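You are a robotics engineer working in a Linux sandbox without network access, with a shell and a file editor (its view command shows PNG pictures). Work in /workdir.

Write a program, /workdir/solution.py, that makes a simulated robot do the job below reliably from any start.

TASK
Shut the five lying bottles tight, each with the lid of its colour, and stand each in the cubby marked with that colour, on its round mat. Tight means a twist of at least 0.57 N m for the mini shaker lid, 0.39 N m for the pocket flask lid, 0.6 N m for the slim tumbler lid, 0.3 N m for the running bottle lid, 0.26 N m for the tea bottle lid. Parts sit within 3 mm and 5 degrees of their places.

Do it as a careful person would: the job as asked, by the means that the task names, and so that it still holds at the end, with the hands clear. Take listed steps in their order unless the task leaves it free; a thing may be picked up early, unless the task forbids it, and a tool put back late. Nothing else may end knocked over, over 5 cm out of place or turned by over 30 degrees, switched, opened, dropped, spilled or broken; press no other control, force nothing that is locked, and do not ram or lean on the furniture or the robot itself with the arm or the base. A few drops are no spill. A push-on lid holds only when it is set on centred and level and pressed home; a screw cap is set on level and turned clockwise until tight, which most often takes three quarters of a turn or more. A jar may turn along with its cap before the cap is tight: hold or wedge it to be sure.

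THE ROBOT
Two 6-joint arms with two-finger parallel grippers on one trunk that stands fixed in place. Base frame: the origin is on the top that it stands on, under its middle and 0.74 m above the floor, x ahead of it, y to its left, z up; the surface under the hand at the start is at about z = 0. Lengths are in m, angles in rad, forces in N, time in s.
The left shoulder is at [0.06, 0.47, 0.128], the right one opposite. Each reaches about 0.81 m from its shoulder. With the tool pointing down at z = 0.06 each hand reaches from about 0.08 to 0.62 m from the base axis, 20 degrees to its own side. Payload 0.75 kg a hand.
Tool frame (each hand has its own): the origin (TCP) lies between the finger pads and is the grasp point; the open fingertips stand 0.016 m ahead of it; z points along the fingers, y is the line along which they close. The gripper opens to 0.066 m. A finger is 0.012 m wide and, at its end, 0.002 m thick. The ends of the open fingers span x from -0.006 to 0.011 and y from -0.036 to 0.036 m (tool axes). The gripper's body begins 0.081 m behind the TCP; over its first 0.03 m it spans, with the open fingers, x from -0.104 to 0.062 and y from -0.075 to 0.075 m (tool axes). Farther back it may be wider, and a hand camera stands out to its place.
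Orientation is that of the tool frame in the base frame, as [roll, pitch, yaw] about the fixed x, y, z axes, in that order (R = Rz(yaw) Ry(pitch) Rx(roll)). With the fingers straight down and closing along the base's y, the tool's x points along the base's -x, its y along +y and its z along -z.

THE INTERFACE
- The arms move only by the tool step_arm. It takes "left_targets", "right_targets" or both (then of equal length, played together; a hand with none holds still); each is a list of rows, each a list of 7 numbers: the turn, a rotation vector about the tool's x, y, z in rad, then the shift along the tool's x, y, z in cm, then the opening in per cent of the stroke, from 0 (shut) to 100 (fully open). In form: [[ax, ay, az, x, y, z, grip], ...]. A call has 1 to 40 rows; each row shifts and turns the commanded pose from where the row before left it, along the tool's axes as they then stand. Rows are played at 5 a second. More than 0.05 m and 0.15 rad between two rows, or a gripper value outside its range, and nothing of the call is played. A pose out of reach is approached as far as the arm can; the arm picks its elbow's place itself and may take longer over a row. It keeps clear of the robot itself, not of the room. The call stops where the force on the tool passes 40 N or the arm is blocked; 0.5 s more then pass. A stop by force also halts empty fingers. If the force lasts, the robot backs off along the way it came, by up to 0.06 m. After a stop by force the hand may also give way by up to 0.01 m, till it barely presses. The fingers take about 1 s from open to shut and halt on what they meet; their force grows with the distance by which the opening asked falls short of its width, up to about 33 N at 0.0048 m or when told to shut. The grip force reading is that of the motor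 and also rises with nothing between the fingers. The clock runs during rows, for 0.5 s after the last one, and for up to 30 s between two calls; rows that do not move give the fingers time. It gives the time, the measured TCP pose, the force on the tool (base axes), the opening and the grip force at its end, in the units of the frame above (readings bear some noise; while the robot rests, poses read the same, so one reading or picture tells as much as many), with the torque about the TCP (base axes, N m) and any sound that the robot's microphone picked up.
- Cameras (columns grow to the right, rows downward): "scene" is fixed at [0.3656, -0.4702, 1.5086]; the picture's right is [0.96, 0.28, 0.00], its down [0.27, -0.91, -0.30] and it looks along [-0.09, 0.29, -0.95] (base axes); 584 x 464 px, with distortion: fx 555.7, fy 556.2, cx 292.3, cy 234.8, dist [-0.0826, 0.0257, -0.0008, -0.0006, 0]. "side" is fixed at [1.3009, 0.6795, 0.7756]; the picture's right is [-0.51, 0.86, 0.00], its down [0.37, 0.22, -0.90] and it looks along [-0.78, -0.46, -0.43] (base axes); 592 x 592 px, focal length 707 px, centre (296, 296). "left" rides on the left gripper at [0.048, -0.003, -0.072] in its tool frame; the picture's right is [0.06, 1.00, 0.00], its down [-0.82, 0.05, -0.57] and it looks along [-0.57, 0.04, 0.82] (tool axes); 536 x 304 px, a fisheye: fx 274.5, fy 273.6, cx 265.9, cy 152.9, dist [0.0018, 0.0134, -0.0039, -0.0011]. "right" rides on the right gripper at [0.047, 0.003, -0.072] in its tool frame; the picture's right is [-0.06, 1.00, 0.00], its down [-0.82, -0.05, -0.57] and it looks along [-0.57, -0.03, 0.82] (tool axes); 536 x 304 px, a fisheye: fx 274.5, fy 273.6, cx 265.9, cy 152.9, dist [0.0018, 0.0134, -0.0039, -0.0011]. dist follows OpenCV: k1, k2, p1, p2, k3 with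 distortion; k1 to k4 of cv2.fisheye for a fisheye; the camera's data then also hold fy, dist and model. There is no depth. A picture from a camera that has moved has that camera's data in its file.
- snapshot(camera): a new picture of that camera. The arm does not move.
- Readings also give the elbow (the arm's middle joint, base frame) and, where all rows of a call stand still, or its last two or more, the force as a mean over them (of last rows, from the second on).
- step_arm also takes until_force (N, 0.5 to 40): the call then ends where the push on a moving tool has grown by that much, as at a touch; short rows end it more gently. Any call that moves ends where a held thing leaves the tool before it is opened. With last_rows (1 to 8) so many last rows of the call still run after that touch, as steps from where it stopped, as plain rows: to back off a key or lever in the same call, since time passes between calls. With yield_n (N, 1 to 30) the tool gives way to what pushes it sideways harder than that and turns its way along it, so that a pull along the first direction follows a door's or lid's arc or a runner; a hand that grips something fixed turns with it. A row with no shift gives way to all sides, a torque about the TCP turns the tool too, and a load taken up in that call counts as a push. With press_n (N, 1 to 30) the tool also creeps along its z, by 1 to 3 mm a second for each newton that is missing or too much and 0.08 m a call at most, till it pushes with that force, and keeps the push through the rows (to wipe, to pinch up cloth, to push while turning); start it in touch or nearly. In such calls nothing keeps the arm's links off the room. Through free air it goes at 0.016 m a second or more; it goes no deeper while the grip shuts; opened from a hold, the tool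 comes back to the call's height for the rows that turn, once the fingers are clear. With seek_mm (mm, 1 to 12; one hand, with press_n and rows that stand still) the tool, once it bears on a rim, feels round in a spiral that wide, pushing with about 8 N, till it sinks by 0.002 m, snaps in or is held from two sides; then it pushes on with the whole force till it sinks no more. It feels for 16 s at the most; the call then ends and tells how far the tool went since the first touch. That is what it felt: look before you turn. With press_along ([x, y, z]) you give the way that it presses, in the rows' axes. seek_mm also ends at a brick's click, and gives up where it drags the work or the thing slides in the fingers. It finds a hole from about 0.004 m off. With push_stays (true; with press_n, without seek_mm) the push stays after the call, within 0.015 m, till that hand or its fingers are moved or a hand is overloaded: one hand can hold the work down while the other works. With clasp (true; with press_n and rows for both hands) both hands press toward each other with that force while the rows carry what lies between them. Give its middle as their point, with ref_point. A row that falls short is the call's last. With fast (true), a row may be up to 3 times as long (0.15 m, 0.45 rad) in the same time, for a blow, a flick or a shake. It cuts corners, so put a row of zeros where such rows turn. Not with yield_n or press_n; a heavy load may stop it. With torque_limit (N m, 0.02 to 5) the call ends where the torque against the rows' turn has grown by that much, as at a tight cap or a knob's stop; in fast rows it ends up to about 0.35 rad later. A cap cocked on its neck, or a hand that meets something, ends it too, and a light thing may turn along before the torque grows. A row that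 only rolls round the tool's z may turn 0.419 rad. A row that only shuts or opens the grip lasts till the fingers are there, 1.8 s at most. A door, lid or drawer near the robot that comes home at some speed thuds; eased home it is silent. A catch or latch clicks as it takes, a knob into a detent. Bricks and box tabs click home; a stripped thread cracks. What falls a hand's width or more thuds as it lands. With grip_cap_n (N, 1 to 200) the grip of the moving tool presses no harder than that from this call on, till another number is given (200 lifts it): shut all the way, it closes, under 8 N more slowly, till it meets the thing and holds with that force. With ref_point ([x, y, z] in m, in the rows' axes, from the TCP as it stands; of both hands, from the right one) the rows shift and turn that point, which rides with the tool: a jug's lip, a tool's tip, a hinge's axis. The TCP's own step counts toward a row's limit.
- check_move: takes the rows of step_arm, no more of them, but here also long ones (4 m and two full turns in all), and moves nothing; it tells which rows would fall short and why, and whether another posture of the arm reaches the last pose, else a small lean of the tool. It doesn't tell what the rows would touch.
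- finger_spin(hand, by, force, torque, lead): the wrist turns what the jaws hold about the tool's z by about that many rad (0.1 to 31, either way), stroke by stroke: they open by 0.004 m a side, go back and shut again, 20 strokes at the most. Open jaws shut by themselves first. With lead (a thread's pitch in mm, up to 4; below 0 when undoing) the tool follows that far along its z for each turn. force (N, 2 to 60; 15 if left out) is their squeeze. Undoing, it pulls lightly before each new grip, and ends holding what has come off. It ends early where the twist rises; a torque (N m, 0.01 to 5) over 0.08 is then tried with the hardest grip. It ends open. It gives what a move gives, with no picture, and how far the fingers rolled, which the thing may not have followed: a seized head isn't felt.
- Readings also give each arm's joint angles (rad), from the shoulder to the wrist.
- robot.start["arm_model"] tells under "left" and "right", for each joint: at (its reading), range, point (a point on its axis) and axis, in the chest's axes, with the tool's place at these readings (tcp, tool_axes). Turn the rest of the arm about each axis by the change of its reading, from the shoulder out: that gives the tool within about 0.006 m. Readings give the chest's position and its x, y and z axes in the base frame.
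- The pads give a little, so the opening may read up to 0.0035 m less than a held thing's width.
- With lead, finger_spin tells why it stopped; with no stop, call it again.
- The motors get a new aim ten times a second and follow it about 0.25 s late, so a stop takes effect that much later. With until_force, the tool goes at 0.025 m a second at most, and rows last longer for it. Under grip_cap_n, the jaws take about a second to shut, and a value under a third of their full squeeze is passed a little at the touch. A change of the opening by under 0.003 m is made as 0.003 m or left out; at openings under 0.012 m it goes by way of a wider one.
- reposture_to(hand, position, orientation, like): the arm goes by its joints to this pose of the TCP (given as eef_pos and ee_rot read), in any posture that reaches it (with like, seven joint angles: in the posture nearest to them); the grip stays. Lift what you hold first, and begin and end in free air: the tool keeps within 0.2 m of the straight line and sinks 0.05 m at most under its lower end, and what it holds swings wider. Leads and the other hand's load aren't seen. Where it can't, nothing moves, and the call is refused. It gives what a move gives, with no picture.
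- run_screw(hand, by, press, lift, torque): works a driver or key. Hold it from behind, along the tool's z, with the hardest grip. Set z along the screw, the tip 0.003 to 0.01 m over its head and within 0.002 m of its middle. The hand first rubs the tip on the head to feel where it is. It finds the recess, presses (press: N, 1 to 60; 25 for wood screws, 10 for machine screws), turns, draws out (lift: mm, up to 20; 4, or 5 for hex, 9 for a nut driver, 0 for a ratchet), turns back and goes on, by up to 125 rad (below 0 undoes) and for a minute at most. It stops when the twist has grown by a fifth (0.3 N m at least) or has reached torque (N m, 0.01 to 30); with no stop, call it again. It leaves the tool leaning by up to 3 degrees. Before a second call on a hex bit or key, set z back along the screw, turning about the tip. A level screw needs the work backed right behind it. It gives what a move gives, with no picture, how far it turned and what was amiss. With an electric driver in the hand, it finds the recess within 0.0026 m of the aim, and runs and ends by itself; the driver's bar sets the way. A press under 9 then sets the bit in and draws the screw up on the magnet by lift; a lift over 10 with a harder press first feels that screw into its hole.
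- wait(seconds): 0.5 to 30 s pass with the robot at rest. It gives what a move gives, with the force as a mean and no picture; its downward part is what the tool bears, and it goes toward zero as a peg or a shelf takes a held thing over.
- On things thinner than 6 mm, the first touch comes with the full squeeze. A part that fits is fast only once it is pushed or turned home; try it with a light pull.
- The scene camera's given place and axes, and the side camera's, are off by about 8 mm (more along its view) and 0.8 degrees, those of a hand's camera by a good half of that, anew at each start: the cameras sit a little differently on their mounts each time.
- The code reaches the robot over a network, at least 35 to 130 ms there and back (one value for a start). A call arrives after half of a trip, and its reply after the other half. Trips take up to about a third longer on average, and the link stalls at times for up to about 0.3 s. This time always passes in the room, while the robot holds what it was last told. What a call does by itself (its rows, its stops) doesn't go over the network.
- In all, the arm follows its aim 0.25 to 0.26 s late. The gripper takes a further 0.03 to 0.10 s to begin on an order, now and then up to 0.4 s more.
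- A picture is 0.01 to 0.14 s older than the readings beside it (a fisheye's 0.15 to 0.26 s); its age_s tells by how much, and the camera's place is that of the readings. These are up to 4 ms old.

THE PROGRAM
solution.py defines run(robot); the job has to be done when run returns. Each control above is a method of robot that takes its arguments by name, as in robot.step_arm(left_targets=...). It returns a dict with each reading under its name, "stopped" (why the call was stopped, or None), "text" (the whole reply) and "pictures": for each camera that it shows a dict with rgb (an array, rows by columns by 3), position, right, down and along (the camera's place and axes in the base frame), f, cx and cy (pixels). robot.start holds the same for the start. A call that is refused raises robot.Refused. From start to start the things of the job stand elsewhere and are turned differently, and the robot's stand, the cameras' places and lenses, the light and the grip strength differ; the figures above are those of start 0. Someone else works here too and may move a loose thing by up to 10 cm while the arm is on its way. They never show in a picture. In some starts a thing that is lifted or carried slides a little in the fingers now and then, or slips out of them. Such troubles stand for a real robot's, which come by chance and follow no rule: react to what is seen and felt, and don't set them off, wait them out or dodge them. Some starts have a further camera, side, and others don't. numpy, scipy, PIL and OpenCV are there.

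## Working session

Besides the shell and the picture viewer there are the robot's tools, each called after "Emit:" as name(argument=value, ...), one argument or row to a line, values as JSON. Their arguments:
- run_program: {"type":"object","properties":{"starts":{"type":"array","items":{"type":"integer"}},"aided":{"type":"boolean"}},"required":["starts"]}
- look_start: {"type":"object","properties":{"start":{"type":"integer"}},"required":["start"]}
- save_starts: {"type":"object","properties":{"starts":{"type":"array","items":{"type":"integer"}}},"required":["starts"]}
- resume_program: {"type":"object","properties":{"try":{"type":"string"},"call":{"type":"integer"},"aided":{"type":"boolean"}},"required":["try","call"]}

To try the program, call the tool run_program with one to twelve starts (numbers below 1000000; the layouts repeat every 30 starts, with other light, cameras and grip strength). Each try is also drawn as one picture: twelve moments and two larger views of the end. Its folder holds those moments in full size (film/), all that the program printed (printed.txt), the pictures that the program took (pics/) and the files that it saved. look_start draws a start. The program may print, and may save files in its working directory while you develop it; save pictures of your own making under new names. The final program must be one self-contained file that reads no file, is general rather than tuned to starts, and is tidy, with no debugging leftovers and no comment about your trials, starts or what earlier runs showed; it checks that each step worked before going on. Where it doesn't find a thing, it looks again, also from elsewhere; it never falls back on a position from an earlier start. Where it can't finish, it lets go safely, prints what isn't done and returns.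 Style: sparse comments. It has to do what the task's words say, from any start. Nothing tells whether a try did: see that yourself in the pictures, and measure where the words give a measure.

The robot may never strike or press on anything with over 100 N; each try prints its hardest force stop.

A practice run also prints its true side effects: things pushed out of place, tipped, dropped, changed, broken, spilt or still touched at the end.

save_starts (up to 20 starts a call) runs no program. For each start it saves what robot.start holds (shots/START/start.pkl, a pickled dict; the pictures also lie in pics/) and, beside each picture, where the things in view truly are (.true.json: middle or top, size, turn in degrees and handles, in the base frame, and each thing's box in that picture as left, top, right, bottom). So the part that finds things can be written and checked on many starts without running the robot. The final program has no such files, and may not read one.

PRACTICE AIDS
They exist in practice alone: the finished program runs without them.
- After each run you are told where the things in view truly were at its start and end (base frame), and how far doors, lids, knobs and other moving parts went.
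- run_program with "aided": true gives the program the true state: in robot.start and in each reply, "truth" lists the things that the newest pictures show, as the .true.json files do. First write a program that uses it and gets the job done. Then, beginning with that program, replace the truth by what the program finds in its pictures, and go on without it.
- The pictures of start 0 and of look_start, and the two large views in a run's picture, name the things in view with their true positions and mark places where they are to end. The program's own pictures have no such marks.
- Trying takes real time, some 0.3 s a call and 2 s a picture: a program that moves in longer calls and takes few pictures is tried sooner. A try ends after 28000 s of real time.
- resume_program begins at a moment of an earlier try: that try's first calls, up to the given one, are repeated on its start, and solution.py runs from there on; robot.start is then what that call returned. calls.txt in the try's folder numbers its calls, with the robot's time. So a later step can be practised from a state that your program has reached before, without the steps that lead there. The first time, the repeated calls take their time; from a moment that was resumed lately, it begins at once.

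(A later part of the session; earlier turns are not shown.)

View /workdir/pics/m_scene0.png

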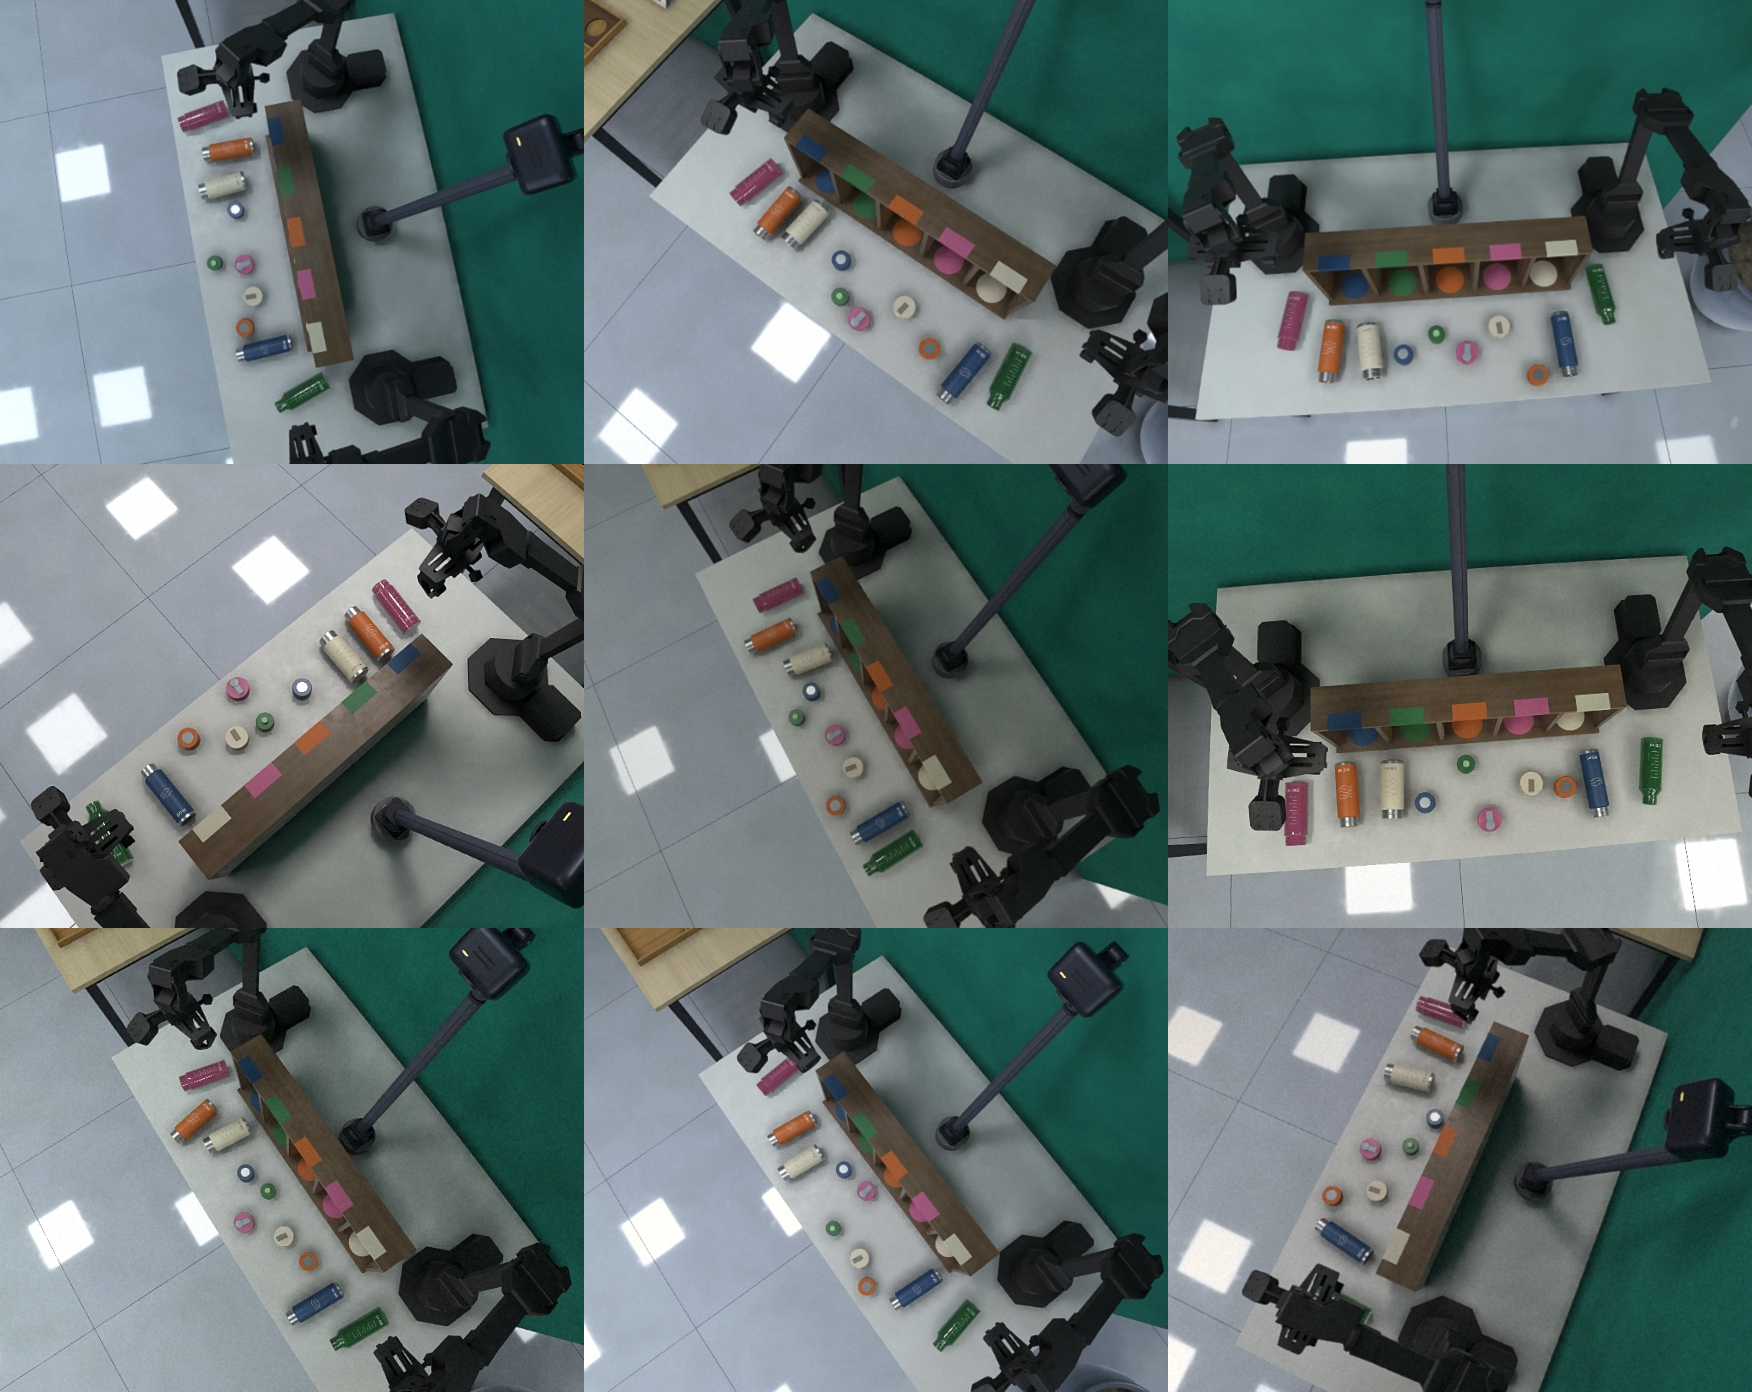

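```bash
cd /workdir; python3 - <<'E'
from PIL import Image
import pickle
W=Image.new('RGB',(592*3,592*2))
for i,s in enumerate([1,2,5,6,16,21]):
    d=pickle.load(open(f'/workdir/shots/{s}/start.pkl','rb'))
    W.paste(Image.fromarray(d['pictures']['side']['rgb']),((i%3)*592,(i//3)*592))
W.save(f'/workdir/pics/m_side.png')
E
```

```text
(no output)
```

View /workdir/pics/m_side.png

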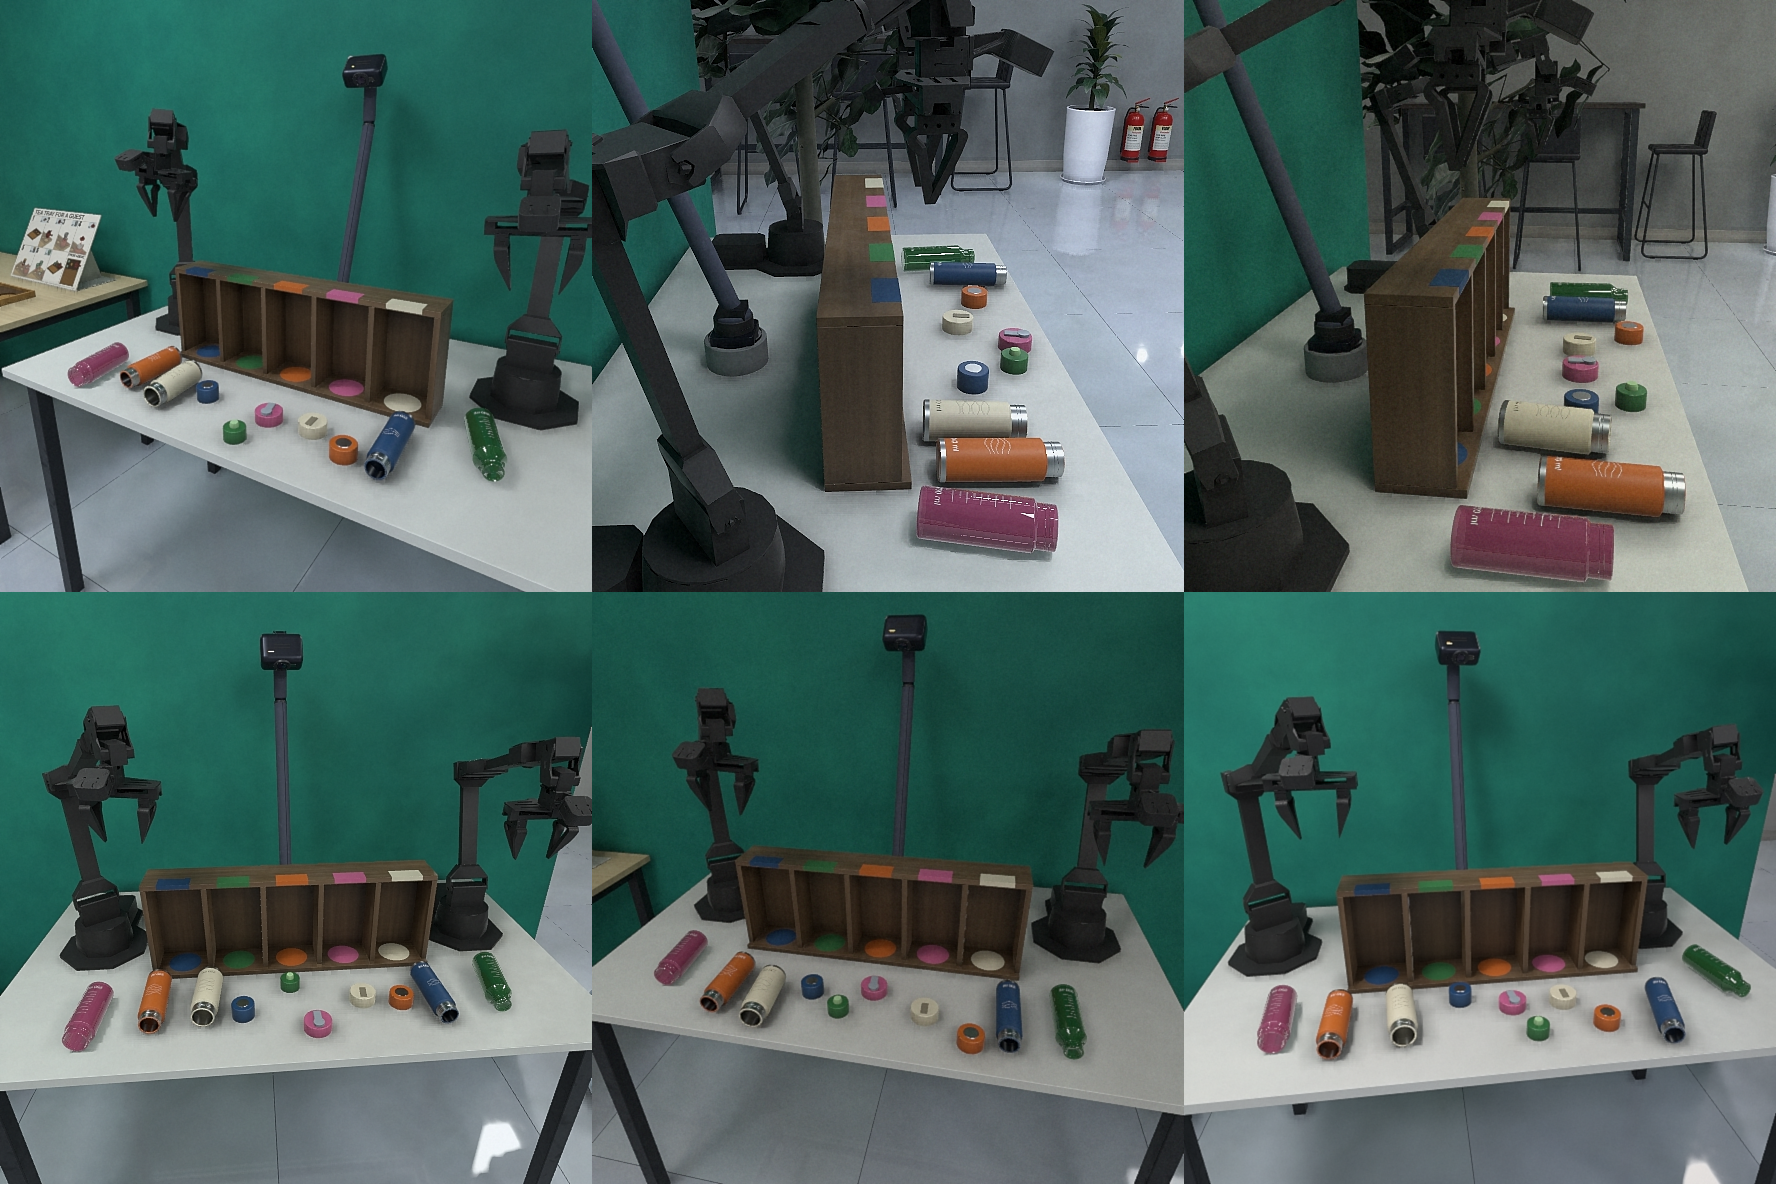

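```bash
cd /workdir; cat > solution.py <<'E'
import time, os, sys, numpy as np
def show(tag, r):
    print('==', tag, 'pics', list(r.get('pictures', {})), 'stopped', r.get('stopped'), 'wall', round(time.time()-T0,1))
    print(r['text'])
def run(robot):
    global T0
    T0=time.time()
    print(os.getcwd(), os.listdir('.'), [a for a in dir(robot) if not a.startswith('_')], os.cpu_count())
    print(list(robot.start))
    print(robot.start.get('truth'))
    z=[0,0,0,0,0,0,100]
    r=robot.step_arm(left_targets=[z]); show('zero', r); print(list(r))
    r=robot.step_arm(left_targets=[[0,0,0,-2,0,0,100]]*3); show('x', r)
    r=robot.step_arm(left_targets=[z]*3); show('zero', r)
    r=robot.step_arm(left_targets=[z]*3,right_targets=[z]*3); show('zero both', r)
    r=robot.check_move(left_targets=[[0,0,0,-50,0,0,100]]); show('check', r); print(list(r))
    r=robot.snapshot(camera='left'); show('snap', r); print(list(r))
    r=robot.wait(seconds=0.5); show('wait', r)
    r=robot.reposture_to(hand='right',position=[0.35,-0.3,0.3],orientation=[3.1416,0,3.1416]); show('rep', r)
    r=robot.finger_spin(hand='right',by=3,lead=2); show('spin', r); print(list(r))
E
```

```text
(no output)
```

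Emit:
run_program(
  starts=[0],
  aided=true,
)

```text
start 0: the program ran to its end; ended at 12 s after 9 calls; force stops 0; side effects: none; picture: runs/004_start0/film.png
truly, at the start (base frame, m): mini shaker middle [0.358, -0.395, 0.028], turned 95.0 degrees; pocket flask middle [0.397, 0.337, 0.024], turned 95.0 degrees; slim tumbler middle [0.408, -0.161, 0.027], turned 103.0 degrees; running bottle middle [0.332, 0.479, 0.027], turned 101.0 degrees; tea bottle middle [0.372, -0.262, 0.026], turned 93.0 degrees; mini shaker lid middle [0.35, 0.063, 0.015], turned 98.0 degrees; pocket flask lid middle [0.422, -0.07, 0.016], turned 97.0 degrees; slim tumbler lid middle [0.328, 0.161, 0.014], turned 100.0 degrees; running bottle lid middle [0.451, 0.048, 0.018], turned 98.0 degrees; tea bottle lid middle [0.384, 0.258, 0.014], turned 94.0 degrees
truly, at the end (base frame, m): mini shaker middle [0.358, -0.395, 0.028], turned 95.0 degrees; pocket flask middle [0.397, 0.337, 0.024], turned 95.0 degrees; slim tumbler middle [0.408, -0.161, 0.027], turned 103.0 degrees; running bottle middle [0.332, 0.479, 0.027], turned 101.0 degrees; tea bottle middle [0.372, -0.262, 0.026], turned 93.0 degrees; mini shaker lid middle [0.35, 0.063, 0.015], turned 98.0 degrees; pocket flask lid middle [0.422, -0.07, 0.016], turned 97.0 degrees; slim tumbler lid middle [0.328, 0.161, 0.014], turned 100.0 degrees; running bottle lid middle [0.451, 0.048, 0.018], turned 98.0 degrees; tea bottle lid middle [0.384, 0.258, 0.014], turned 94.0 degrees
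 -0.011, -3.14]
right_contact_force: [2.6, 2.1, 2.7]
right_mean force: [2.06, 1.72, 2.85]
right_ft_torque: [0.01, 0.1, 0.04]
right_width: 0.066
right_gripper_force: 0.1
right_joint angles: [0.852, -0.003, 0.0, 1.058, -0.002, 2.103, 0.85]
right_elbow: [0.0989, -0.4259, 0.4281]
chest position: [0.0, 0.0002, 0.128]
chest axes: [[1.0, 0.0, 0.0], [0.0, 1.0, 0.0], [0.0, 0.0, 1.0]]
== rep pics [] stopped None wall 7.1
clock: 6.5
left_eef_pos: [0.3599, 0.4715, 0.3239]
left_ee_rot: [-3.138, -0.016, 3.14]
left_contact_force: [-5.5, 0.9, -5.3]
left_ft_torque: [0.05, -0.03, -0.03]
left_width: 0.066
left_gripper_force: 0.0
left_joint angles: [-0.007, -0.14, 0.0, 1.405, 0.003, 1.892, -0.009]
left_elbow: [0.077, 0.4698, 0.433]
right_eef_pos: [0.3521, -0.297, 0.2923]
right_ee_rot: [-3.127, -0.021, 3.141]
right_contact_force: [8.1, 5.1, 5.2]
right_ft_torque: [-0.04, 0.08, -0.08]
right_width: 0.066
right_gripper_force: 0.1
right_joint angles: [0.536, -0.03, 0.0, 1.391, -0.002, 1.805, 0.534]
right_elbow: [0.1041, -0.444, 0.4301]
chest position: [0.0, 0.0002, 0.128]
chest axes: [[1.0, 0.0, 0.0], [0.0, 1.0, 0.0], [0.0, 0.0, 1.0]]
== spin pics [] stopped the jaws are shut, and hold nothing wall 11.5
clock: 11.5
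left_eef_pos: [0.3603, 0.4715, 0.3244]
left_ee_rot: [-3.138, -0.014, 3.14]
left_contact_force: [-5.1, -0.1, -3.4]
left_mean force: [-4.59, 0.18, -3.86]
left_ft_torque: [0.01, -0.03, -0.05]
left_width: 0.066
left_gripper_force: 0.0
left_joint angles: [-0.007, -0.14, 0.0, 1.403, 0.003, 1.892, -0.009]
left_elbow: [0.077, 0.4698, 0.433]
right_eef_pos: [0.3521, -0.2984, 0.2917]
right_ee_rot: [-3.129, -0.021, -3.138]
right_contact_force: [3.2, 2.5, 2.8]
right_mean force: [3.62, 3.08, 1.69]
right_ft_torque: [0.03, -0.11, -0.06]
right_width: 0.0
right_gripper_force: 7.1
right_joint angles: [0.532, -0.031, 0.0, 1.396, 0.0, 1.803, 0.529]
right_elbow: [0.1028, -0.445, 0.43]
chest position: [0.0, 0.0002, 0.128]
chest axes: [[1.0, 0.0, 0.0], [0.0, 1.0, 0.0], [0.0, 0.0, 1.0]]
fingers rolled: 0.0
strokes: 0
stopped: the jaws are shut, and hold nothing
['stopped', 'text', 'clock', 'left_eef_pos', 'left_ee_rot', 'left_contact_force', 'left_mean force', 'left_ft_torque', 'left_width', 'left_gripper_force', 'left_joint angles', 'left_elbow', 'right_eef_pos', 'right_ee_rot', 'right_contact_force', 'right_mean force', 'right_ft_torque', 'right_width', 'right_gripper_force', 'right_joint angles', 'right_elbow', 'chest position', 'chest axes', 'fingers rolled', 'strokes', 'truth', 'pictures']
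```

```bash
cd /workdir; ls -R runs/004_start0 | head -60; cat runs/004_start0/calls.txt; cut -c1-400 runs/004_start0/printed.txt | grep -v -E "^(chest|right_|left_elbow|left_gripper|left_ft|left_width)" | head -90
```

```text
runs/004_start0:
calls.txt
film
film.png
pics
printed.txt
solution.py

runs/004_start0/film:
00_0s.png
01_0s.png
02_5s.png
03_5s.png
04_5s.png
05_5s.png
06_12s.png
07_12s.png
08_12s.png
09_12s.png
10_12s.png
11_12s.png

runs/004_start0/pics:
000_left.json
000_left.png
000_right.json
000_right.png
000_scene.json
000_scene.png
000_side.json
000_side.png
006_left.json
006_left.png
1 0.8 s step_arm
2 1.9 s step_arm
3 3.1 s step_arm
4 4.2 s step_arm
5 4.3 s check_move
6 4.3 s snapshot
7 5.4 s wait
8 6.5 s reposture_to
9 11.5 s finger_spin
/workdir/runs/004_start0 ['.link', 'solution.py', 'printed.txt', 'pics'] ['Refused', 'start'] 2
['stopped', 'text', 'clock', 'left_eef_pos', 'left_ee_rot', 'left_contact_force', 'left_ft_torque', 'left_width', 'left_gripper_force', 'left_joint angles', 'left_elbow', 'right_eef_pos', 'right_ee_rot', 'right_contact_force', 'right_ft_torque', 'right_width', 'right_gripper_force', 'right_joint angles', 'right_elbow', 'chest position', 'chest axes', 'truth', 'pictures', 'arm_model']
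[{'name': 'mini shaker', 'centre': [0.358, -0.395, 0.028], 'size': [0.056, 0.055, 0.145], 'yaw': 95.0, 'tilt': 90, 'foot_top_z': [0.0, 0.055]}, {'name': 'pocket flask', 'centre': [0.397, 0.337, 0.024], 'size': [0.048, 0.047, 0.158], 'yaw': 95.0, 'tilt': 90, 'foot_top_z': [0.0, 0.047]}, {'name': 'slim tumbler', 'centre': [0.408, -0.161, 0.027], 'size': [0.055, 0.054, 0.135], 'yaw': 103.0, 'tilt': 9
== zero pics [] stopped None wall 0.7
clock: 0.8
left_eef_pos: [0.301, 0.4706, 0.3242]
left_ee_rot: [-3.138, -0.014, 3.14]
left_contact_force: [1.4, -0.5, 1.7]
left_mean force: [0.96, -0.21, 1.13]
left_joint angles: [-0.005, -0.333, 0.0, 1.588, 0.003, 1.899, -0.005]
left joints allow a turn about the tool's z of: [2.967, -2.967]
['stopped', 'text', 'clock', 'left_eef_pos', 'left_ee_rot', 'left_contact_force', 'left_mean force', 'left_ft_torque', 'left_width', 'left_gripper_force', 'left_joint angles', 'left_elbow', 'right_eef_pos', 'right_ee_rot', 'right_contact_force', 'right_mean force', 'right_ft_torque', 'right_width', 'right_gripper_force', 'right_joint angles', 'right_elbow', "left joints allow a turn about the tool
== x pics [] stopped None wall 1.8
clock: 1.9
left_eef_pos: [0.3588, 0.4717, 0.3232]
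left_ee_rot: [-3.138, -0.018, 3.14]
left_contact_force: [-5.7, -0.4, -6.2]
left_joint angles: [-0.007, -0.143, 0.0, 1.41, 0.003, 1.892, -0.009]
left joints allow a turn about the tool's z of: [2.967, -2.967]
== zero pics [] stopped None wall 2.8
clock: 3.1
left_eef_pos: [0.3596, 0.4715, 0.3235]
left_ee_rot: [-3.138, -0.018, 3.14]
left_contact_force: [-6.0, 0.0, -6.6]
left_mean force: [-6.88, 0.12, -6.52]
left_joint angles: [-0.007, -0.141, 0.0, 1.407, 0.003, 1.892, -0.009]
left joints allow a turn about the tool's z of: [2.967, -2.967]
== zero both pics [] stopped None wall 3.8
clock: 4.2
left_eef_pos: [0.3597, 0.4715, 0.3237]
left_ee_rot: [-3.138, -0.016, 3.14]
left_contact_force: [-5.8, 0.0, -5.7]
left_mean force: [-6.27, 0.06, -5.97]
left_joint angles: [-0.007, -0.141, 0.0, 1.407, 0.003, 1.892, -0.009]
left joints allow a turn about the tool's z of: [2.967, -2.967]
right joints allow a turn about the tool's z of: [2.094, -3.84]
== check pics [] stopped None wall 4.0
left hand would fall short: row 1 (row 1: joint 5 at its end (1 is at the shoulder); short by 0.347 m and 0.0 rad; no clear posture reaches the last pose from here)
['stopped', 'text', 'left hand would fall short', 'truth', 'pictures']
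== snap pics ['left'] stopped None wall 4.8
taken
['stopped', 'text', 'taken', 'truth', 'pictures']
== wait pics [] stopped None wall 5.7
clock: 5.4
left_eef_pos: [0.3598, 0.4715, 0.3238]
left_ee_rot: [-3.138, -0.016, 3.14]
left_contact_force: [-6.4, -0.2, -5.5]
left_mean force: [-6.32, 0.04, -5.85]
left_joint angles: [-0.007, -0.141, 0.0, 1.407, 0.003, 1.892, -0.009]
== rep pics [] stopped None wall 7.1
clock: 6.5
left_eef_pos: [0.3599, 0.4715, 0.3239]
left_ee_rot: [-3.138, -0.016, 3.14]
left_contact_force: [-5.5, 0.9, -5.3]
left_joint angles: [-0.007, -0.14, 0.0, 1.405, 0.003, 1.892, -0.009]
== spin pics [] stopped the jaws are shut, and hold nothing wall 11.5
clock: 11.5
left_eef_pos: [0.3603, 0.4715, 0.3244]
left_ee_rot: [-3.138, -0.014, 3.14]
left_contact_force: [-5.1, -0.1, -3.4]
left_mean force: [-4.59, 0.18, -3.86]
left_joint angles: [-0.007, -0.14, 0.0, 1.403, 0.003, 1.892, -0.009]
fingers rolled: 0.0
strokes: 0
stopped: the jaws are shut, and hold nothing
['stopped', 'text', 'clock', 'left_eef_pos', 'left_ee_rot', 'left_contact_force', 'left_mean force', 'left_ft_torque', 'left_width', 'left_gripper_force', 'left_joint angles', 'left_elbow', 'right_eef_pos', 'right_ee_rot', 'right_contact_force', 'right_mean force', 'right_ft_torque', 'right_width', 'right_gripper_force', 'right_joint angles', 'right_elbow', 'chest position', 'chest axes', 'fingers
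```

```bash
mkdir -p /workdir/dev /workdir/src; cd /workdir; cat > dev/cam0.py <<'E'
import numpy as np, json, pickle, glob, cv2
from scipy.spatial.transform import Rotation as Rot
def load(s):
    d=pickle.load(open(f'/workdir/shots/{s}/start.pkl','rb'))
    T={c:{t['name']:t for t in json.load(open(f'/workdir/shots/{s}/pics/000_{c}.true.json'))['things']} for c in d['pictures']}
    return d,T
def camRT(p):
    return np.array([p['right'],p['down'],p['along']]).T, np.array(p['position'])
def proj(p,X,R=None,t=None):
    if R is None: R,t=camRT(p)
    Y=(np.asarray(X)-t)@R
    k=p.get('dist',np.zeros(5)); f=p['f']; fy=p.get('fy',f)
    if p.get('model')=='fisheye':
        r=np.hypot(Y[...,0],Y[...,1])+1e-12; th=np.arctan2(r,Y[...,2]); t2=th*th
        s=th*(1+t2*(k[0]+t2*(k[1]+t2*(k[2]+t2*k[3]))))/r
        x,y=Y[...,0]*s,Y[...,1]*s
    else:
        x,y=Y[...,0]/Y[...,2],Y[...,1]/Y[...,2]; r2=x*x+y*y; g=1+r2*(k[0]+r2*(k[1]+r2*k[4]))
        x,y=x*g+2*k[2]*x*y+k[3]*(r2+2*x*x), y*g+k[2]*(r2+2*y*y)+2*k[3]*x*y
    return np.stack([f*x+p['cx'],fy*y+p['cy']],-1)
E
python3 - <<'E'
import sys; sys.path.insert(0,'/workdir/dev')
from cam0 import *
from scipy.optimize import least_squares
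np.set_printoptions(precision=3,suppress=True,linewidth=200)
out=[]
for s in range(12):
    d,T=load(s)
    for c in ['scene','side','left','right']:
        p=d['pictures'][c]; R,t=camRT(p)
        H,W=p['rgb'].shape[:2]
        e=[]
        for n,th in T[c].items():
            b=th['box']
            if 'lid' in n and b[0]>0 and b[1]>0 and b[2]<W-1 and b[3]<H-1:
                e.append(np.array([(b[0]+b[2])/2,(b[1]+b[3])/2])-proj(p,th['centre']))
        if e: print(s,c,len(e),np.median(e,0),end=' | ')
    print()
d,T=load(6)
p=d['pictures']['side']; im=cv2.resize(p['rgb'][230:480,40:540],None,fx=3,fy=3,interpolation=cv2.INTER_CUBIC)
d,T=load(2)
p=d['pictures']['side']; im2=cv2.resize(p['rgb'][300:590,180:490],None,fx=3,fy=3,interpolation=cv2.INTER_CUBIC)
o=np.zeros((750+870,1500,3),np.uint8); o[:750]=im; o[750:,:930]=im2
cv2.imwrite('/workdir/pics/a.png',o[...,::-1])
E
```

```text
0 scene 5 [6.625 0.468] | 0 side 5 [-10.074   4.329] | 0 left 5 [21.989  6.754] | 0 right 5 [ 4.499 -6.515] | 
1 scene 5 [-1.217  3.689] | 1 side 5 [0.103 2.868] | Traceback (most recent call last):
  File "<stdin>", line 13, in <module>
KeyError: 'box'
```

View /workdir/pics/a.png

```text
The path /workdir/pics/a.png does not exist. Please provide a valid path.
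```

```bash
cd /workdir; python3 - <<'E'
import sys; sys.path.insert(0,'/workdir/dev')
from cam0 import *
from scipy.optimize import least_squares
np.set_printoptions(precision=1,suppress=True,linewidth=200)
out=[]
for s in range(12):
    d,T=load(s)
    for c in ['scene','side','left','right']:
        p=d['pictures'][c]; R,t=camRT(p)
        H,W=p['rgb'].shape[:2]
        e=[]
        for n,th in T[c].items():
            if 'box' not in th: continue
            b=th['box']
            if 'lid' in n and b[0]>0 and b[1]>0 and b[2]<W-1 and b[3]<H-1:
                e.append(np.array([(b[0]+b[2])/2,(b[1]+b[3])/2])-proj(p,th['centre']))
        if e: print(s,c,len(e),np.median(e,0),end=' | ')
    print()
d,T=load(6)
p=d['pictures']['side']; im=cv2.resize(p['rgb'][230:480,40:540],None,fx=3,fy=3,interpolation=cv2.INTER_CUBIC)
d,T=load(2)
p=d['pictures']['side']; im2=cv2.resize(p['rgb'][300:590,180:490],None,fx=3,fy=3,interpolation=cv2.INTER_CUBIC)
o=np.zeros((750+870,1500,3),np.uint8); o[:750]=im; o[750:,:930]=im2
cv2.imwrite('/workdir/pics/a.png',o[...,::-1])
E
```

```text
0 scene 5 [6.6 0.5] | 0 side 5 [-10.1   4.3] | 0 left 5 [22.   6.8] | 0 right 5 [ 4.5 -6.5] | 
1 scene 5 [-1.2  3.7] | 1 side 5 [0.1 2.9] | 1 left 4 [-16.6  -2.6] | 1 right 4 [ 19.4 -12.2] | 
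2 scene 5 [12.8 -2.7] | 2 side 5 [-8.  -3.1] | 2 left 4 [ 17.4 -14.8] | 2 right 5 [-8.5 -7. ] | 
3 scene 5 [0.5 2.5] | 3 side 5 [-5.1 -6.7] | 3 left 3 [-2.7  4. ] | 3 right 5 [ 3.8 -4.9] | 
4 scene 5 [ 5.9 15.1] | 4 side 5 [-1.   3.4] | 4 left 4 [-0.4  1. ] | 4 right 5 [-15.2   1.9] | 
5 scene 5 [ 0.2 -5.9] | 5 side 5 [1.3 7.3] | 5 left 3 [11.1 -7. ] | 5 right 4 [ 2.5 13.6] | 
6 scene 5 [-1.7 -9.5] | 6 side 5 [-1.  -1.2] | 6 left 3 [-1.2 10.5] | 6 right 3 [ 13.9 -10. ] | 
7 scene 5 [-0.7  5.5] | 7 side 5 [ 0.9 -1.2] | 7 left 4 [22.2 -5. ] | 7 right 5 [-21.6  14.5] | 
8 scene 5 [-2.4  2.9] | 8 side 5 [4.4 3.4] | 8 left 3 [  5.7 -13.8] | 8 right 4 [-11.2  11.3] | 
9 scene 5 [-6.3 -9.2] | 9 side 5 [0.8 1.7] | 9 left 2 [-17.3  -8.6] | 9 right 5 [-6.  -5.6] | 
10 scene 5 [4.3 7.1] | 10 side 5 [2.9 5.5] | 10 left 3 [-7.   1.4] | 10 right 5 [  2.6 -12.4] | 
11 scene 5 [-0.4 -5.3] | 11 side 5 [1.3 4.8] | 11 left 3 [3.2 9.8] | 11 right 5 [2.3 7.3] | 
```

View /workdir/pics/a.png

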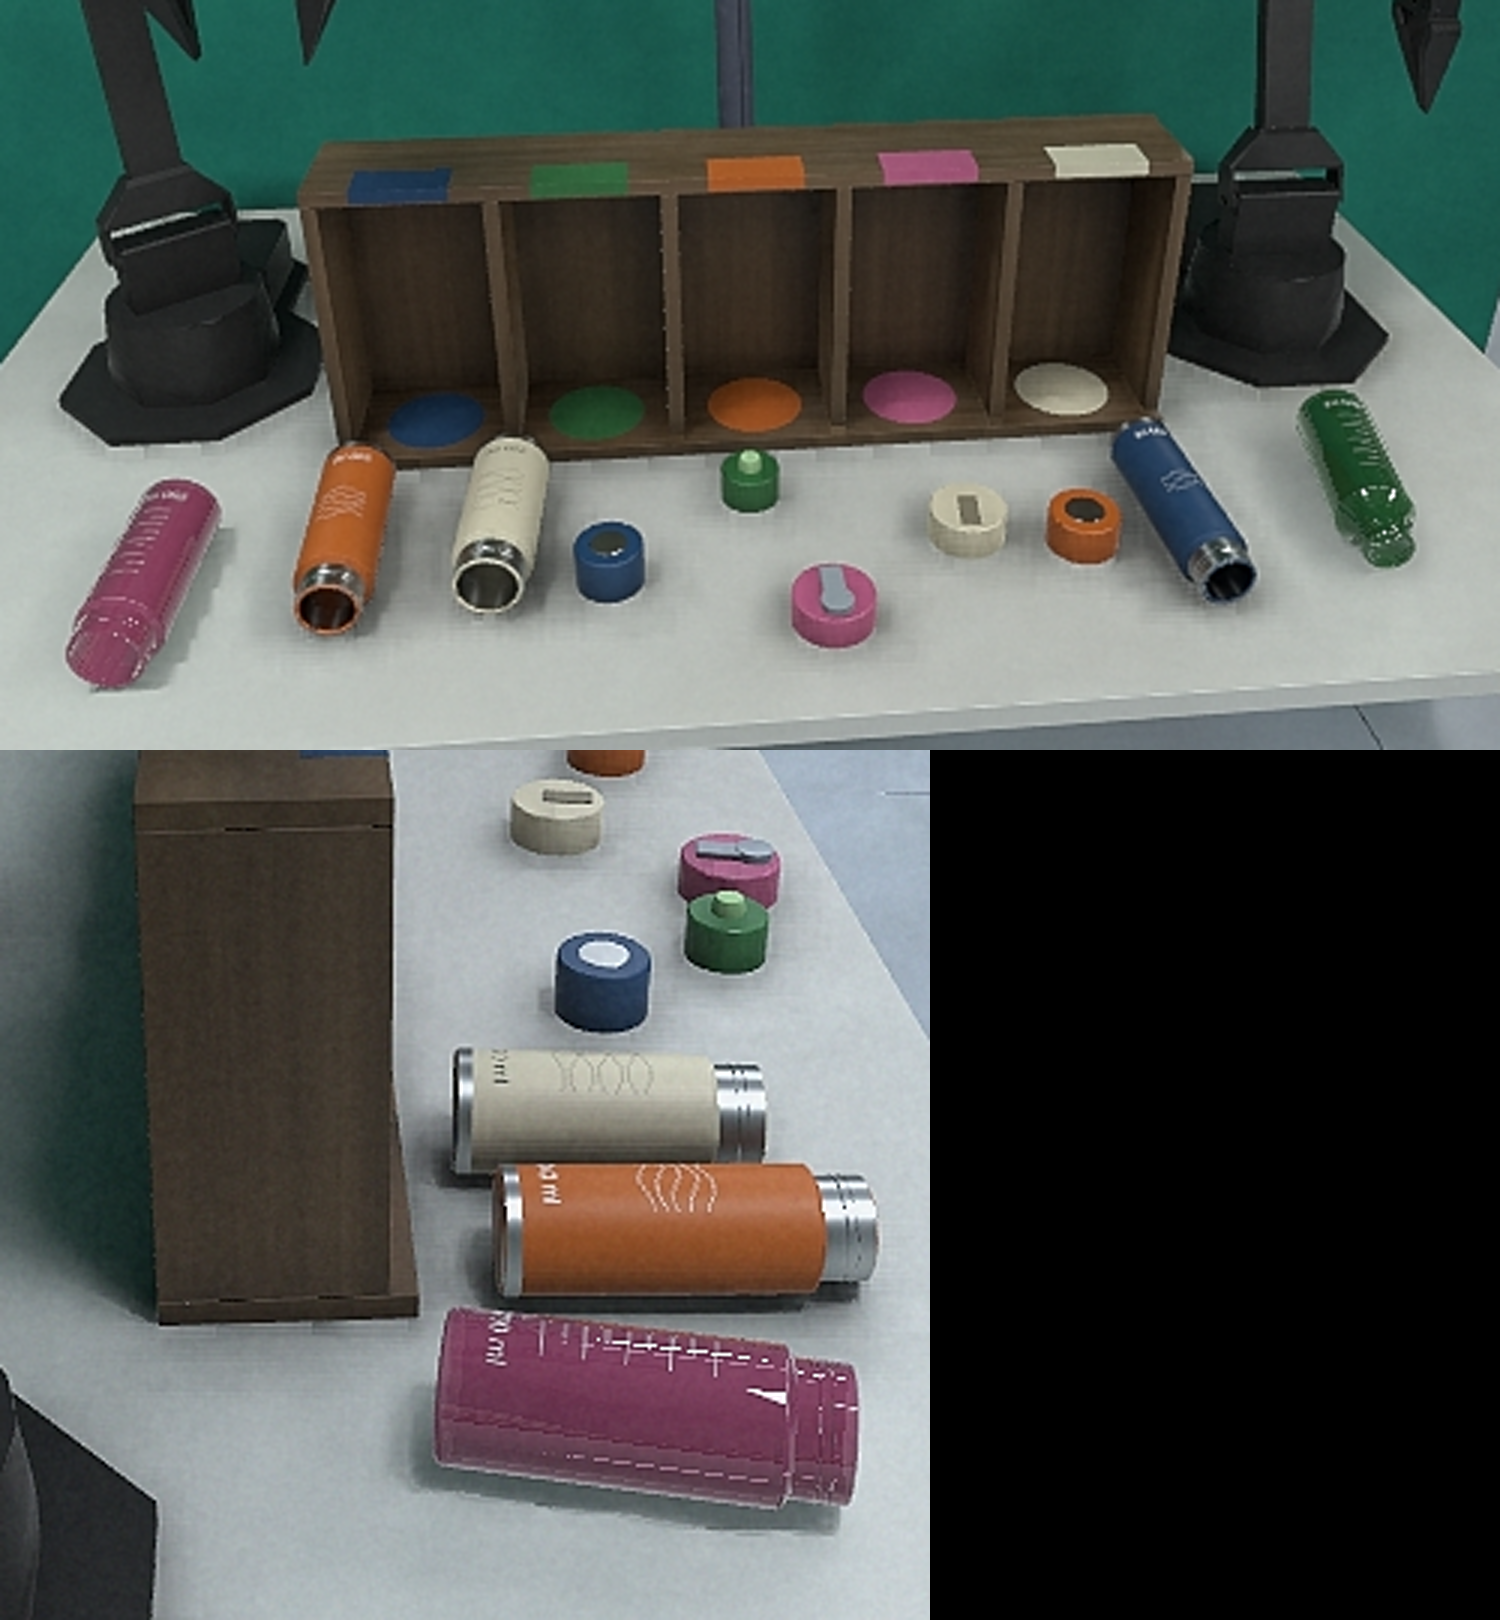

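```bash
cd /workdir; python3 - <<'E'
import sys; sys.path.insert(0,'/workdir/dev')
from cam0 import *
from scipy.optimize import least_squares
np.set_printoptions(precision=3,suppress=True,linewidth=200)
def refine(p,T):
    R,t=camRT(p); X=[];u=[]
    for n,th in T.items():
        if 'box' in th and 'lid' in n:
            b=th['box']; X.append(th['centre']); u.append([(b[0]+b[2])/2,(b[1]+b[3])/2])
    f=lambda x: np.r_[(proj(p,X,Rot.from_rotvec(x[:3]).as_matrix()@R,t+x[3:])-u).ravel(),x[:3]/0.01,x[3:]/0.006]
    x=least_squares(f,np.zeros(6)).x
    return Rot.from_rotvec(x[:3]).as_matrix()@R,t+x[3:]
def solve(p,R,t,u,fn,x0):
    return fn(least_squares(lambda x: proj(p,fn(x),R,t)-u,x0).x)
d,T=load(2); p=d['pictures']['side']; R,t=refine(p,T['side'])
a=solve(p,R,t,[233,491.3],lambda x:np.r_[x,0],[.2,-.3]); b=solve(p,R,t,[319.7,488.7],lambda x:np.r_[x,0],[.2,-.3]); print(a,b)
for u in ([224.3,317.7],[311,315.7],[311,325.5],[319.7,482.5],[310,483]): print(solve(p,R,t,u,lambda x:np.r_[x[0],a[1],x[1]],[.2,.2]))
d,T=load(6); p=d['pictures']['side']; R,t=refine(p,T['side'])
for u in [(437,420),(598,412),(755,405),(909,397),(1061,388),(390,420),(484,420),(755,379),(755,431)]: print('mat',solve(p,R,t,[40+u[0]/3,230+u[1]/3],lambda x:np.r_[x,0.009],[.2,-.3]))
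for u in [(302,195),(1191,160),(321,145),(1156,116),(709,186),(806,182),(707,159),(802,156)]: print('top',solve(p,R,t,[40+u[0]/3,230+u[1]/3],lambda x:np.r_[x,0.215],[.2,-.3]))
E
```

```text
[ 0.161 -0.321  0.   ] [ 0.265 -0.32   0.   ]
[ 0.16  -0.321  0.23 ]
[ 0.251 -0.321  0.231]
[ 0.251 -0.321  0.22 ]
[ 0.265 -0.321  0.01 ]
[ 0.253 -0.321  0.01 ]
mat [ 0.154 -0.257  0.009]
mat [ 0.155 -0.127  0.009]
mat [0.156 0.001 0.009]
mat [0.156 0.129 0.009]
mat [0.154 0.259 0.009]
mat [ 0.151 -0.295  0.009]
mat [ 0.158 -0.219  0.009]
mat [0.118 0.004 0.009]
mat [ 0.193 -0.002  0.009]
top [ 0.155 -0.334  0.215]
top [0.154 0.343 0.215]
top [ 0.063 -0.338  0.215]
top [0.064 0.346 0.215]
top [ 0.167 -0.033  0.215]
top [0.167 0.04  0.215]
top [ 0.118 -0.032  0.215]
top [0.119 0.042 0.215]
```

```bash
cd /workdir; cat > dev/base.py <<'E'
import numpy as np, pickle, time, os
from scipy.spatial.transform import Rotation as Rot
np.set_printoptions(precision=4, suppress=True, linewidth=200)
SIDE={'left':1,'right':-1}
LO=np.array([-3.054,-1.815,0.035,-3.054,-1.832,-3.054]); HI=np.array([3.054,1.221,3.106,3.054,2.199,3.054])
def rx(a): c,s=np.cos(a),np.sin(a); return np.array([[1,0,0],[0,c,-s],[0,s,c]])
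def ry(a): c,s=np.cos(a),np.sin(a); return np.array([[c,0,s],[0,1,0],[-s,0,c]])
def rz(a): c,s=np.cos(a),np.sin(a); return np.array([[c,-s,0],[s,c,0],[0,0,1]])
def pose(R,p): T=np.eye(4); T[:3,:3]=R; T[:3,3]=p; return T
def inv(T): return pose(T[:3,:3].T,-T[:3,:3].T@T[:3,3])
def logR(R): return Rot.from_matrix(R).as_rotvec()
def expR(v): return Rot.from_rotvec(v).as_matrix()
def frames(h,q):
    s=-SIDE[h]; sh=np.array([0.06,0.47*SIDE[h],0.128])
    R1=rz(s*q[0]); R2=R1@ry(q[1]); el=sh+R2@[0.05955,0,0.3]; R3=R2@ry(q[2]); R4=R3@rz(s*q[3]); w=el+R3[:,2]*0.3
    R5=R4@ry(q[4]); R6=R5@rz(s*q[5])
    return [pose(R1,sh),pose(R2,sh),pose(R3,el),pose(R4,el),pose(R5,w),pose(R6,w+R6[:,2]*0.1997)]
def fk(h,q): return frames(h,q)[-1]
def ik(h,T):
    s=-SIDE[h]; w=T[:3,3]-T[:3,2]*0.1997-[0.06,0.47*SIDE[h],0.128]
    a=np.arctan2(w[1],w[0]); r=np.hypot(w[0],w[1]); d=np.hypot(r,w[2]); L=np.hypot(.3,.05955); o=np.arctan2(.05955,.3)
    if d>L+.3-1e-4: return []
    b=np.arctan2(r,w[2])-np.arccos((L*L+d*d-.09)/(2*L*d)); q2=b-o; q3=np.arccos((d*d-L*L-.09)/(2*L*.3))+o
    M=(rz(a)@ry(q2+q3)).T@T[:3,:3]; out=[]
    for sg in (1,-1):
        q5=sg*np.arccos(np.clip(M[2,2],-1,1)); q4=np.arctan2(sg*M[1,2],sg*M[0,2]); q6=np.arctan2(sg*M[2,1],-sg*M[2,0])
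        q=np.array([s*a,q2,q3,s*q4,q5,s*q6])
        if (q>LO).all() and (q<HI).all(): out.append(q)
    return out
def tool(p,yaw=0,pitch=90,roll=0):
    """pointing toward yaw, pitched down by pitch; roll 0: camera underneath / behind"""
    return pose(rz(np.radians(yaw))@ry(np.radians(90+pitch))@rz(np.radians(roll)),p)
class Log:
    def __init__(s,robot):
        s.r=robot; s.start=robot.start; s.Refused=robot.Refused; s.f=open('log.pkl','wb'); s.n=0; s.last=robot.start; s.put('start',{},robot.start)
    def put(s,name,kw,res):
        pickle.dump((s.n,name,kw,res),s.f); s.f.flush()
    def __getattr__(s,name):
        def f(**kw):
            res=getattr(s.r,name)(**kw); s.n+=1; s.put(name,kw,res)
            if 'clock' in res: s.last=res
            return res
        return f
def readlog(path):
    out=[]
    with open(path+'/log.pkl','rb') as f:
        while True:
            try: out.append(pickle.load(f))
            except EOFError: return out
def meas(r,h): return pose(Rot.from_euler('xyz',r[h+'_ee_rot']).as_matrix(),r[h+'_eef_pos'])
def joints(r,h): return np.delete(np.array(r[h+'_joint angles']),2)
def rows(A,B,g,step=0.03,turn=0.12):
    d=B[:3,3]-A[:3,3]; w=logR(A[:3,:3].T@B[:3,:3]); n=int(max(1,np.ceil(np.linalg.norm(d)/step),np.ceil(np.linalg.norm(w)/turn)))
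    return [list(w/n)+list((A[:3,:3]@expR(w*i/n)).T@d/n*100)+[g] for i in range(n)]
def err(A,B): return np.r_[(B[:3,3]-A[:3,3])*1000,np.degrees(logR(B[:3,:3]@A[:3,:3].T))]
class Arm:
    def __init__(s,robot,h): s.r=robot; s.h=h; s.cmd=meas(robot.start,h); s.g=100
    @property
    def T(s): return meas(s.r.last,s.h)
    @property
    def q(s): return joints(s.r.last,s.h)
    def play(s,R,**kw):
        for i in range(0,len(R),40):
            r=s.r.step_arm(**{s.h+'_targets':R[i:i+40]},**kw)
            if r['stopped']: print('STOP',r['stopped']); break
        return r
    def line(s,T,step=0.03,rest=0,**kw):
        r=s.play(rows(s.cmd,T,s.g,step)+[[0]*6+[s.g]]*rest,**kw); s.cmd=T.copy(); return r
    def jmove(s,T):
        q0=ik(s.h,s.cmd); q0=min(q0,key=lambda q:np.abs(q-s.q).sum()); q1=min(ik(s.h,T),key=lambda q:np.abs(q-q0).sum())
        n=int(np.ceil(np.abs(q1-q0).max()/0.08))+1; R=[]
        for i in range(1,n+1):
            B=fk(s.h,q0+(q1-q0)*i/n); R+=rows(s.cmd,B,s.g,0.048,0.148); s.cmd=B
        return s.play(R+[[0]*6+[s.g]]*2)
    def grip(s,g,n=2,**kw): s.g=g; return s.play([[0]*6+[g]]*n,**kw)
    def snap(s): return s.r.snapshot(camera=s.h)
    def rep(s,tag=''):
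        r=s.r.last; print(s.r.n,tag,s.h,'t',r['clock'],'err',err(s.cmd,s.T).round(1),'F',r[s.h+'_contact_force'],'w',r[s.h+'_width'],'q',s.q.round(2))
E
cat > solution.py <<'E'
import sys; sys.path.insert(0,'/workdir/dev')
from base import *
def run(robot):
    robot=Log(robot); L=Arm(robot,'left'); R=Arm(robot,'right')
    for a in (L,R): print(err(fk(a.h,a.q),a.T))
    for a in (L,R):
        s=SIDE[a.h]
        a.jmove(tool([0.40,0.47*s,0.25],0,115)); a.rep()
        for g in (100,60,30,0,100):
            a.grip(g,4); a.snap(); a.rep()
        for p,yaw,pit,roll in [([.38,.3,.3],0,110,0),([.38,.2,.26],-20,100,0),([.38,.15,.2],-30,90,0),([.38,.15,.2],60,90,0),([.38,.15,.2],-120,90,0),([.38,.15,.2],-180,90,0),
                               ([.38,.15,.12],-90,90,0),([.36,.1,.15],-90,45,180),([.36,.1,.15],-130,30,180),([.33,.15,.15],-170,35,180),([.33,.25,.15],-170,35,180),([.38,.3,.25],-90,70,180),([.4,.4,.25],-90,90,0),([.4,.4,.12],0,100,0)]:
            T=tool(np.array(p)*[1,s,1],yaw*s,pit,roll)
            if not ik(a.h,T): print('no ik',p,yaw,pit); continue
            a.jmove(T); a.rep(); a.snap(); robot.snapshot(camera='side')
        T=a.cmd.copy()
        for d in ([1,0,0],[1,0,0],[1,0,0],[1,0,0],[-1,0,0],[-1,0,0],[-1,0,0],[-1,0,0],[0,2,0],[0,2,0],[0,-2,0],[0,-2,0],[0,0,2],[0,0,2],[0,0,-2],[0,0,-2]):
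            T[:3,3]+=np.array(d)/1000; a.line(T); a.rep(str(d))
        a.jmove(tool([0.35,0.55*s,0.3],0,90))
E
python3 - <<'E'
import sys; sys.path.insert(0,'/workdir/dev')
from base import *
for p,yaw,pit,roll in [([.38,.3,.3],0,110,0),([.38,.2,.26],-20,100,0),([.38,.15,.2],-30,90,0),([.38,.15,.2],60,90,0),([.38,.15,.2],-120,90,0),([.38,.15,.2],-180,90,0),
                               ([.38,.15,.12],-90,90,0),([.36,.1,.15],-90,45,180),([.36,.1,.15],-130,30,180),([.33,.15,.15],-170,35,180),([.33,.25,.15],-170,35,180),([.38,.3,.25],-90,70,180),([.4,.4,.25],-90,90,0),([.4,.4,.12],0,100,0)]:
    T=tool(p,yaw,pit,roll); Q=ik('left',T); print(p,yaw,pit,Q,[abs(err(fk('left',q),T)).max().round(3) for q in Q])
E
```

```text
[0.38, 0.3, 0.3] 0 110 [array([0.4127, 0.2665, 1.0138, 0.1676, 2.1765, 0.4863])] [np.float64(0.0)]
[0.38, 0.2, 0.26] -20 100 [array([0.6744, 0.351 , 0.993 , 0.0601, 1.9624, 0.3437])] [np.float64(0.0)]
[0.38, 0.15, 0.2] -30 90 [array([ 0.7854,  0.3265,  1.2221, -0.    ,  1.593 ,  0.2618])] [np.float64(0.0)]
[0.38, 0.15, 0.2] 60 90 [array([ 0.7854,  0.3265,  1.2221, -0.    ,  1.593 ,  1.8326])] [np.float64(0.0)]
[0.38, 0.15, 0.2] -120 90 [array([ 0.7854,  0.3265,  1.2221,  0.    ,  1.593 , -1.309 ])] [np.float64(0.0)]
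[0.38, 0.15, 0.2] -180 90 [array([ 0.7854,  0.3265,  1.2221,  0.    ,  1.593 , -2.3562])] [np.float64(0.0)]
[0.38, 0.15, 0.12] -90 90 [array([ 0.7854,  0.3565,  1.4452,  0.    ,  1.3399, -0.7854])] [np.float64(0.0)]
[0.36, 0.1, 0.15] -90 45 [array([0.6515, 0.1519, 1.8462, 0.8789, 0.8186, 1.7043]), array([ 0.6515,  0.1519,  1.8462, -2.2627, -0.8186, -1.4373])] [np.float64(0.0), np.float64(0.0)]
[0.36, 0.1, 0.15] -130 30 [array([0.5238, 0.5025, 1.4522, 1.0234, 1.5227, 1.1535]), array([ 0.5238,  0.5025,  1.4522, -2.1182, -1.5227, -1.9881])] [np.float64(0.0), np.float64(0.0)]
[0.33, 0.15, 0.15] -170 35 [array([0.5947, 0.6457, 1.1511, 0.6896, 2.032 , 0.8587])] [np.float64(0.0)]
[0.33, 0.25, 0.15] -170 35 [array([0.4182, 0.4745, 1.4472, 0.535 , 2.0274, 0.6242])] [np.float64(0.0)]
[0.38, 0.3, 0.25] -90 70 [array([ 0.3077, -0.0785,  1.6296,  0.3333,  1.4856,  1.8675]), array([ 0.3077, -0.0785,  1.6296, -2.8083, -1.4856, -1.2741])] [np.float64(0.0), np.float64(0.0)]
[0.4, 0.4, 0.25] -90 90 [array([ 0.203 , -0.0391,  1.5445,  0.    ,  1.6362, -1.3678])] [np.float64(0.0)]
[0.4, 0.4, 0.12] 0 100 [array([0.1847, 0.1324, 1.7813, 0.0324, 1.3997, 0.1764])] [np.float64(0.0)]
```

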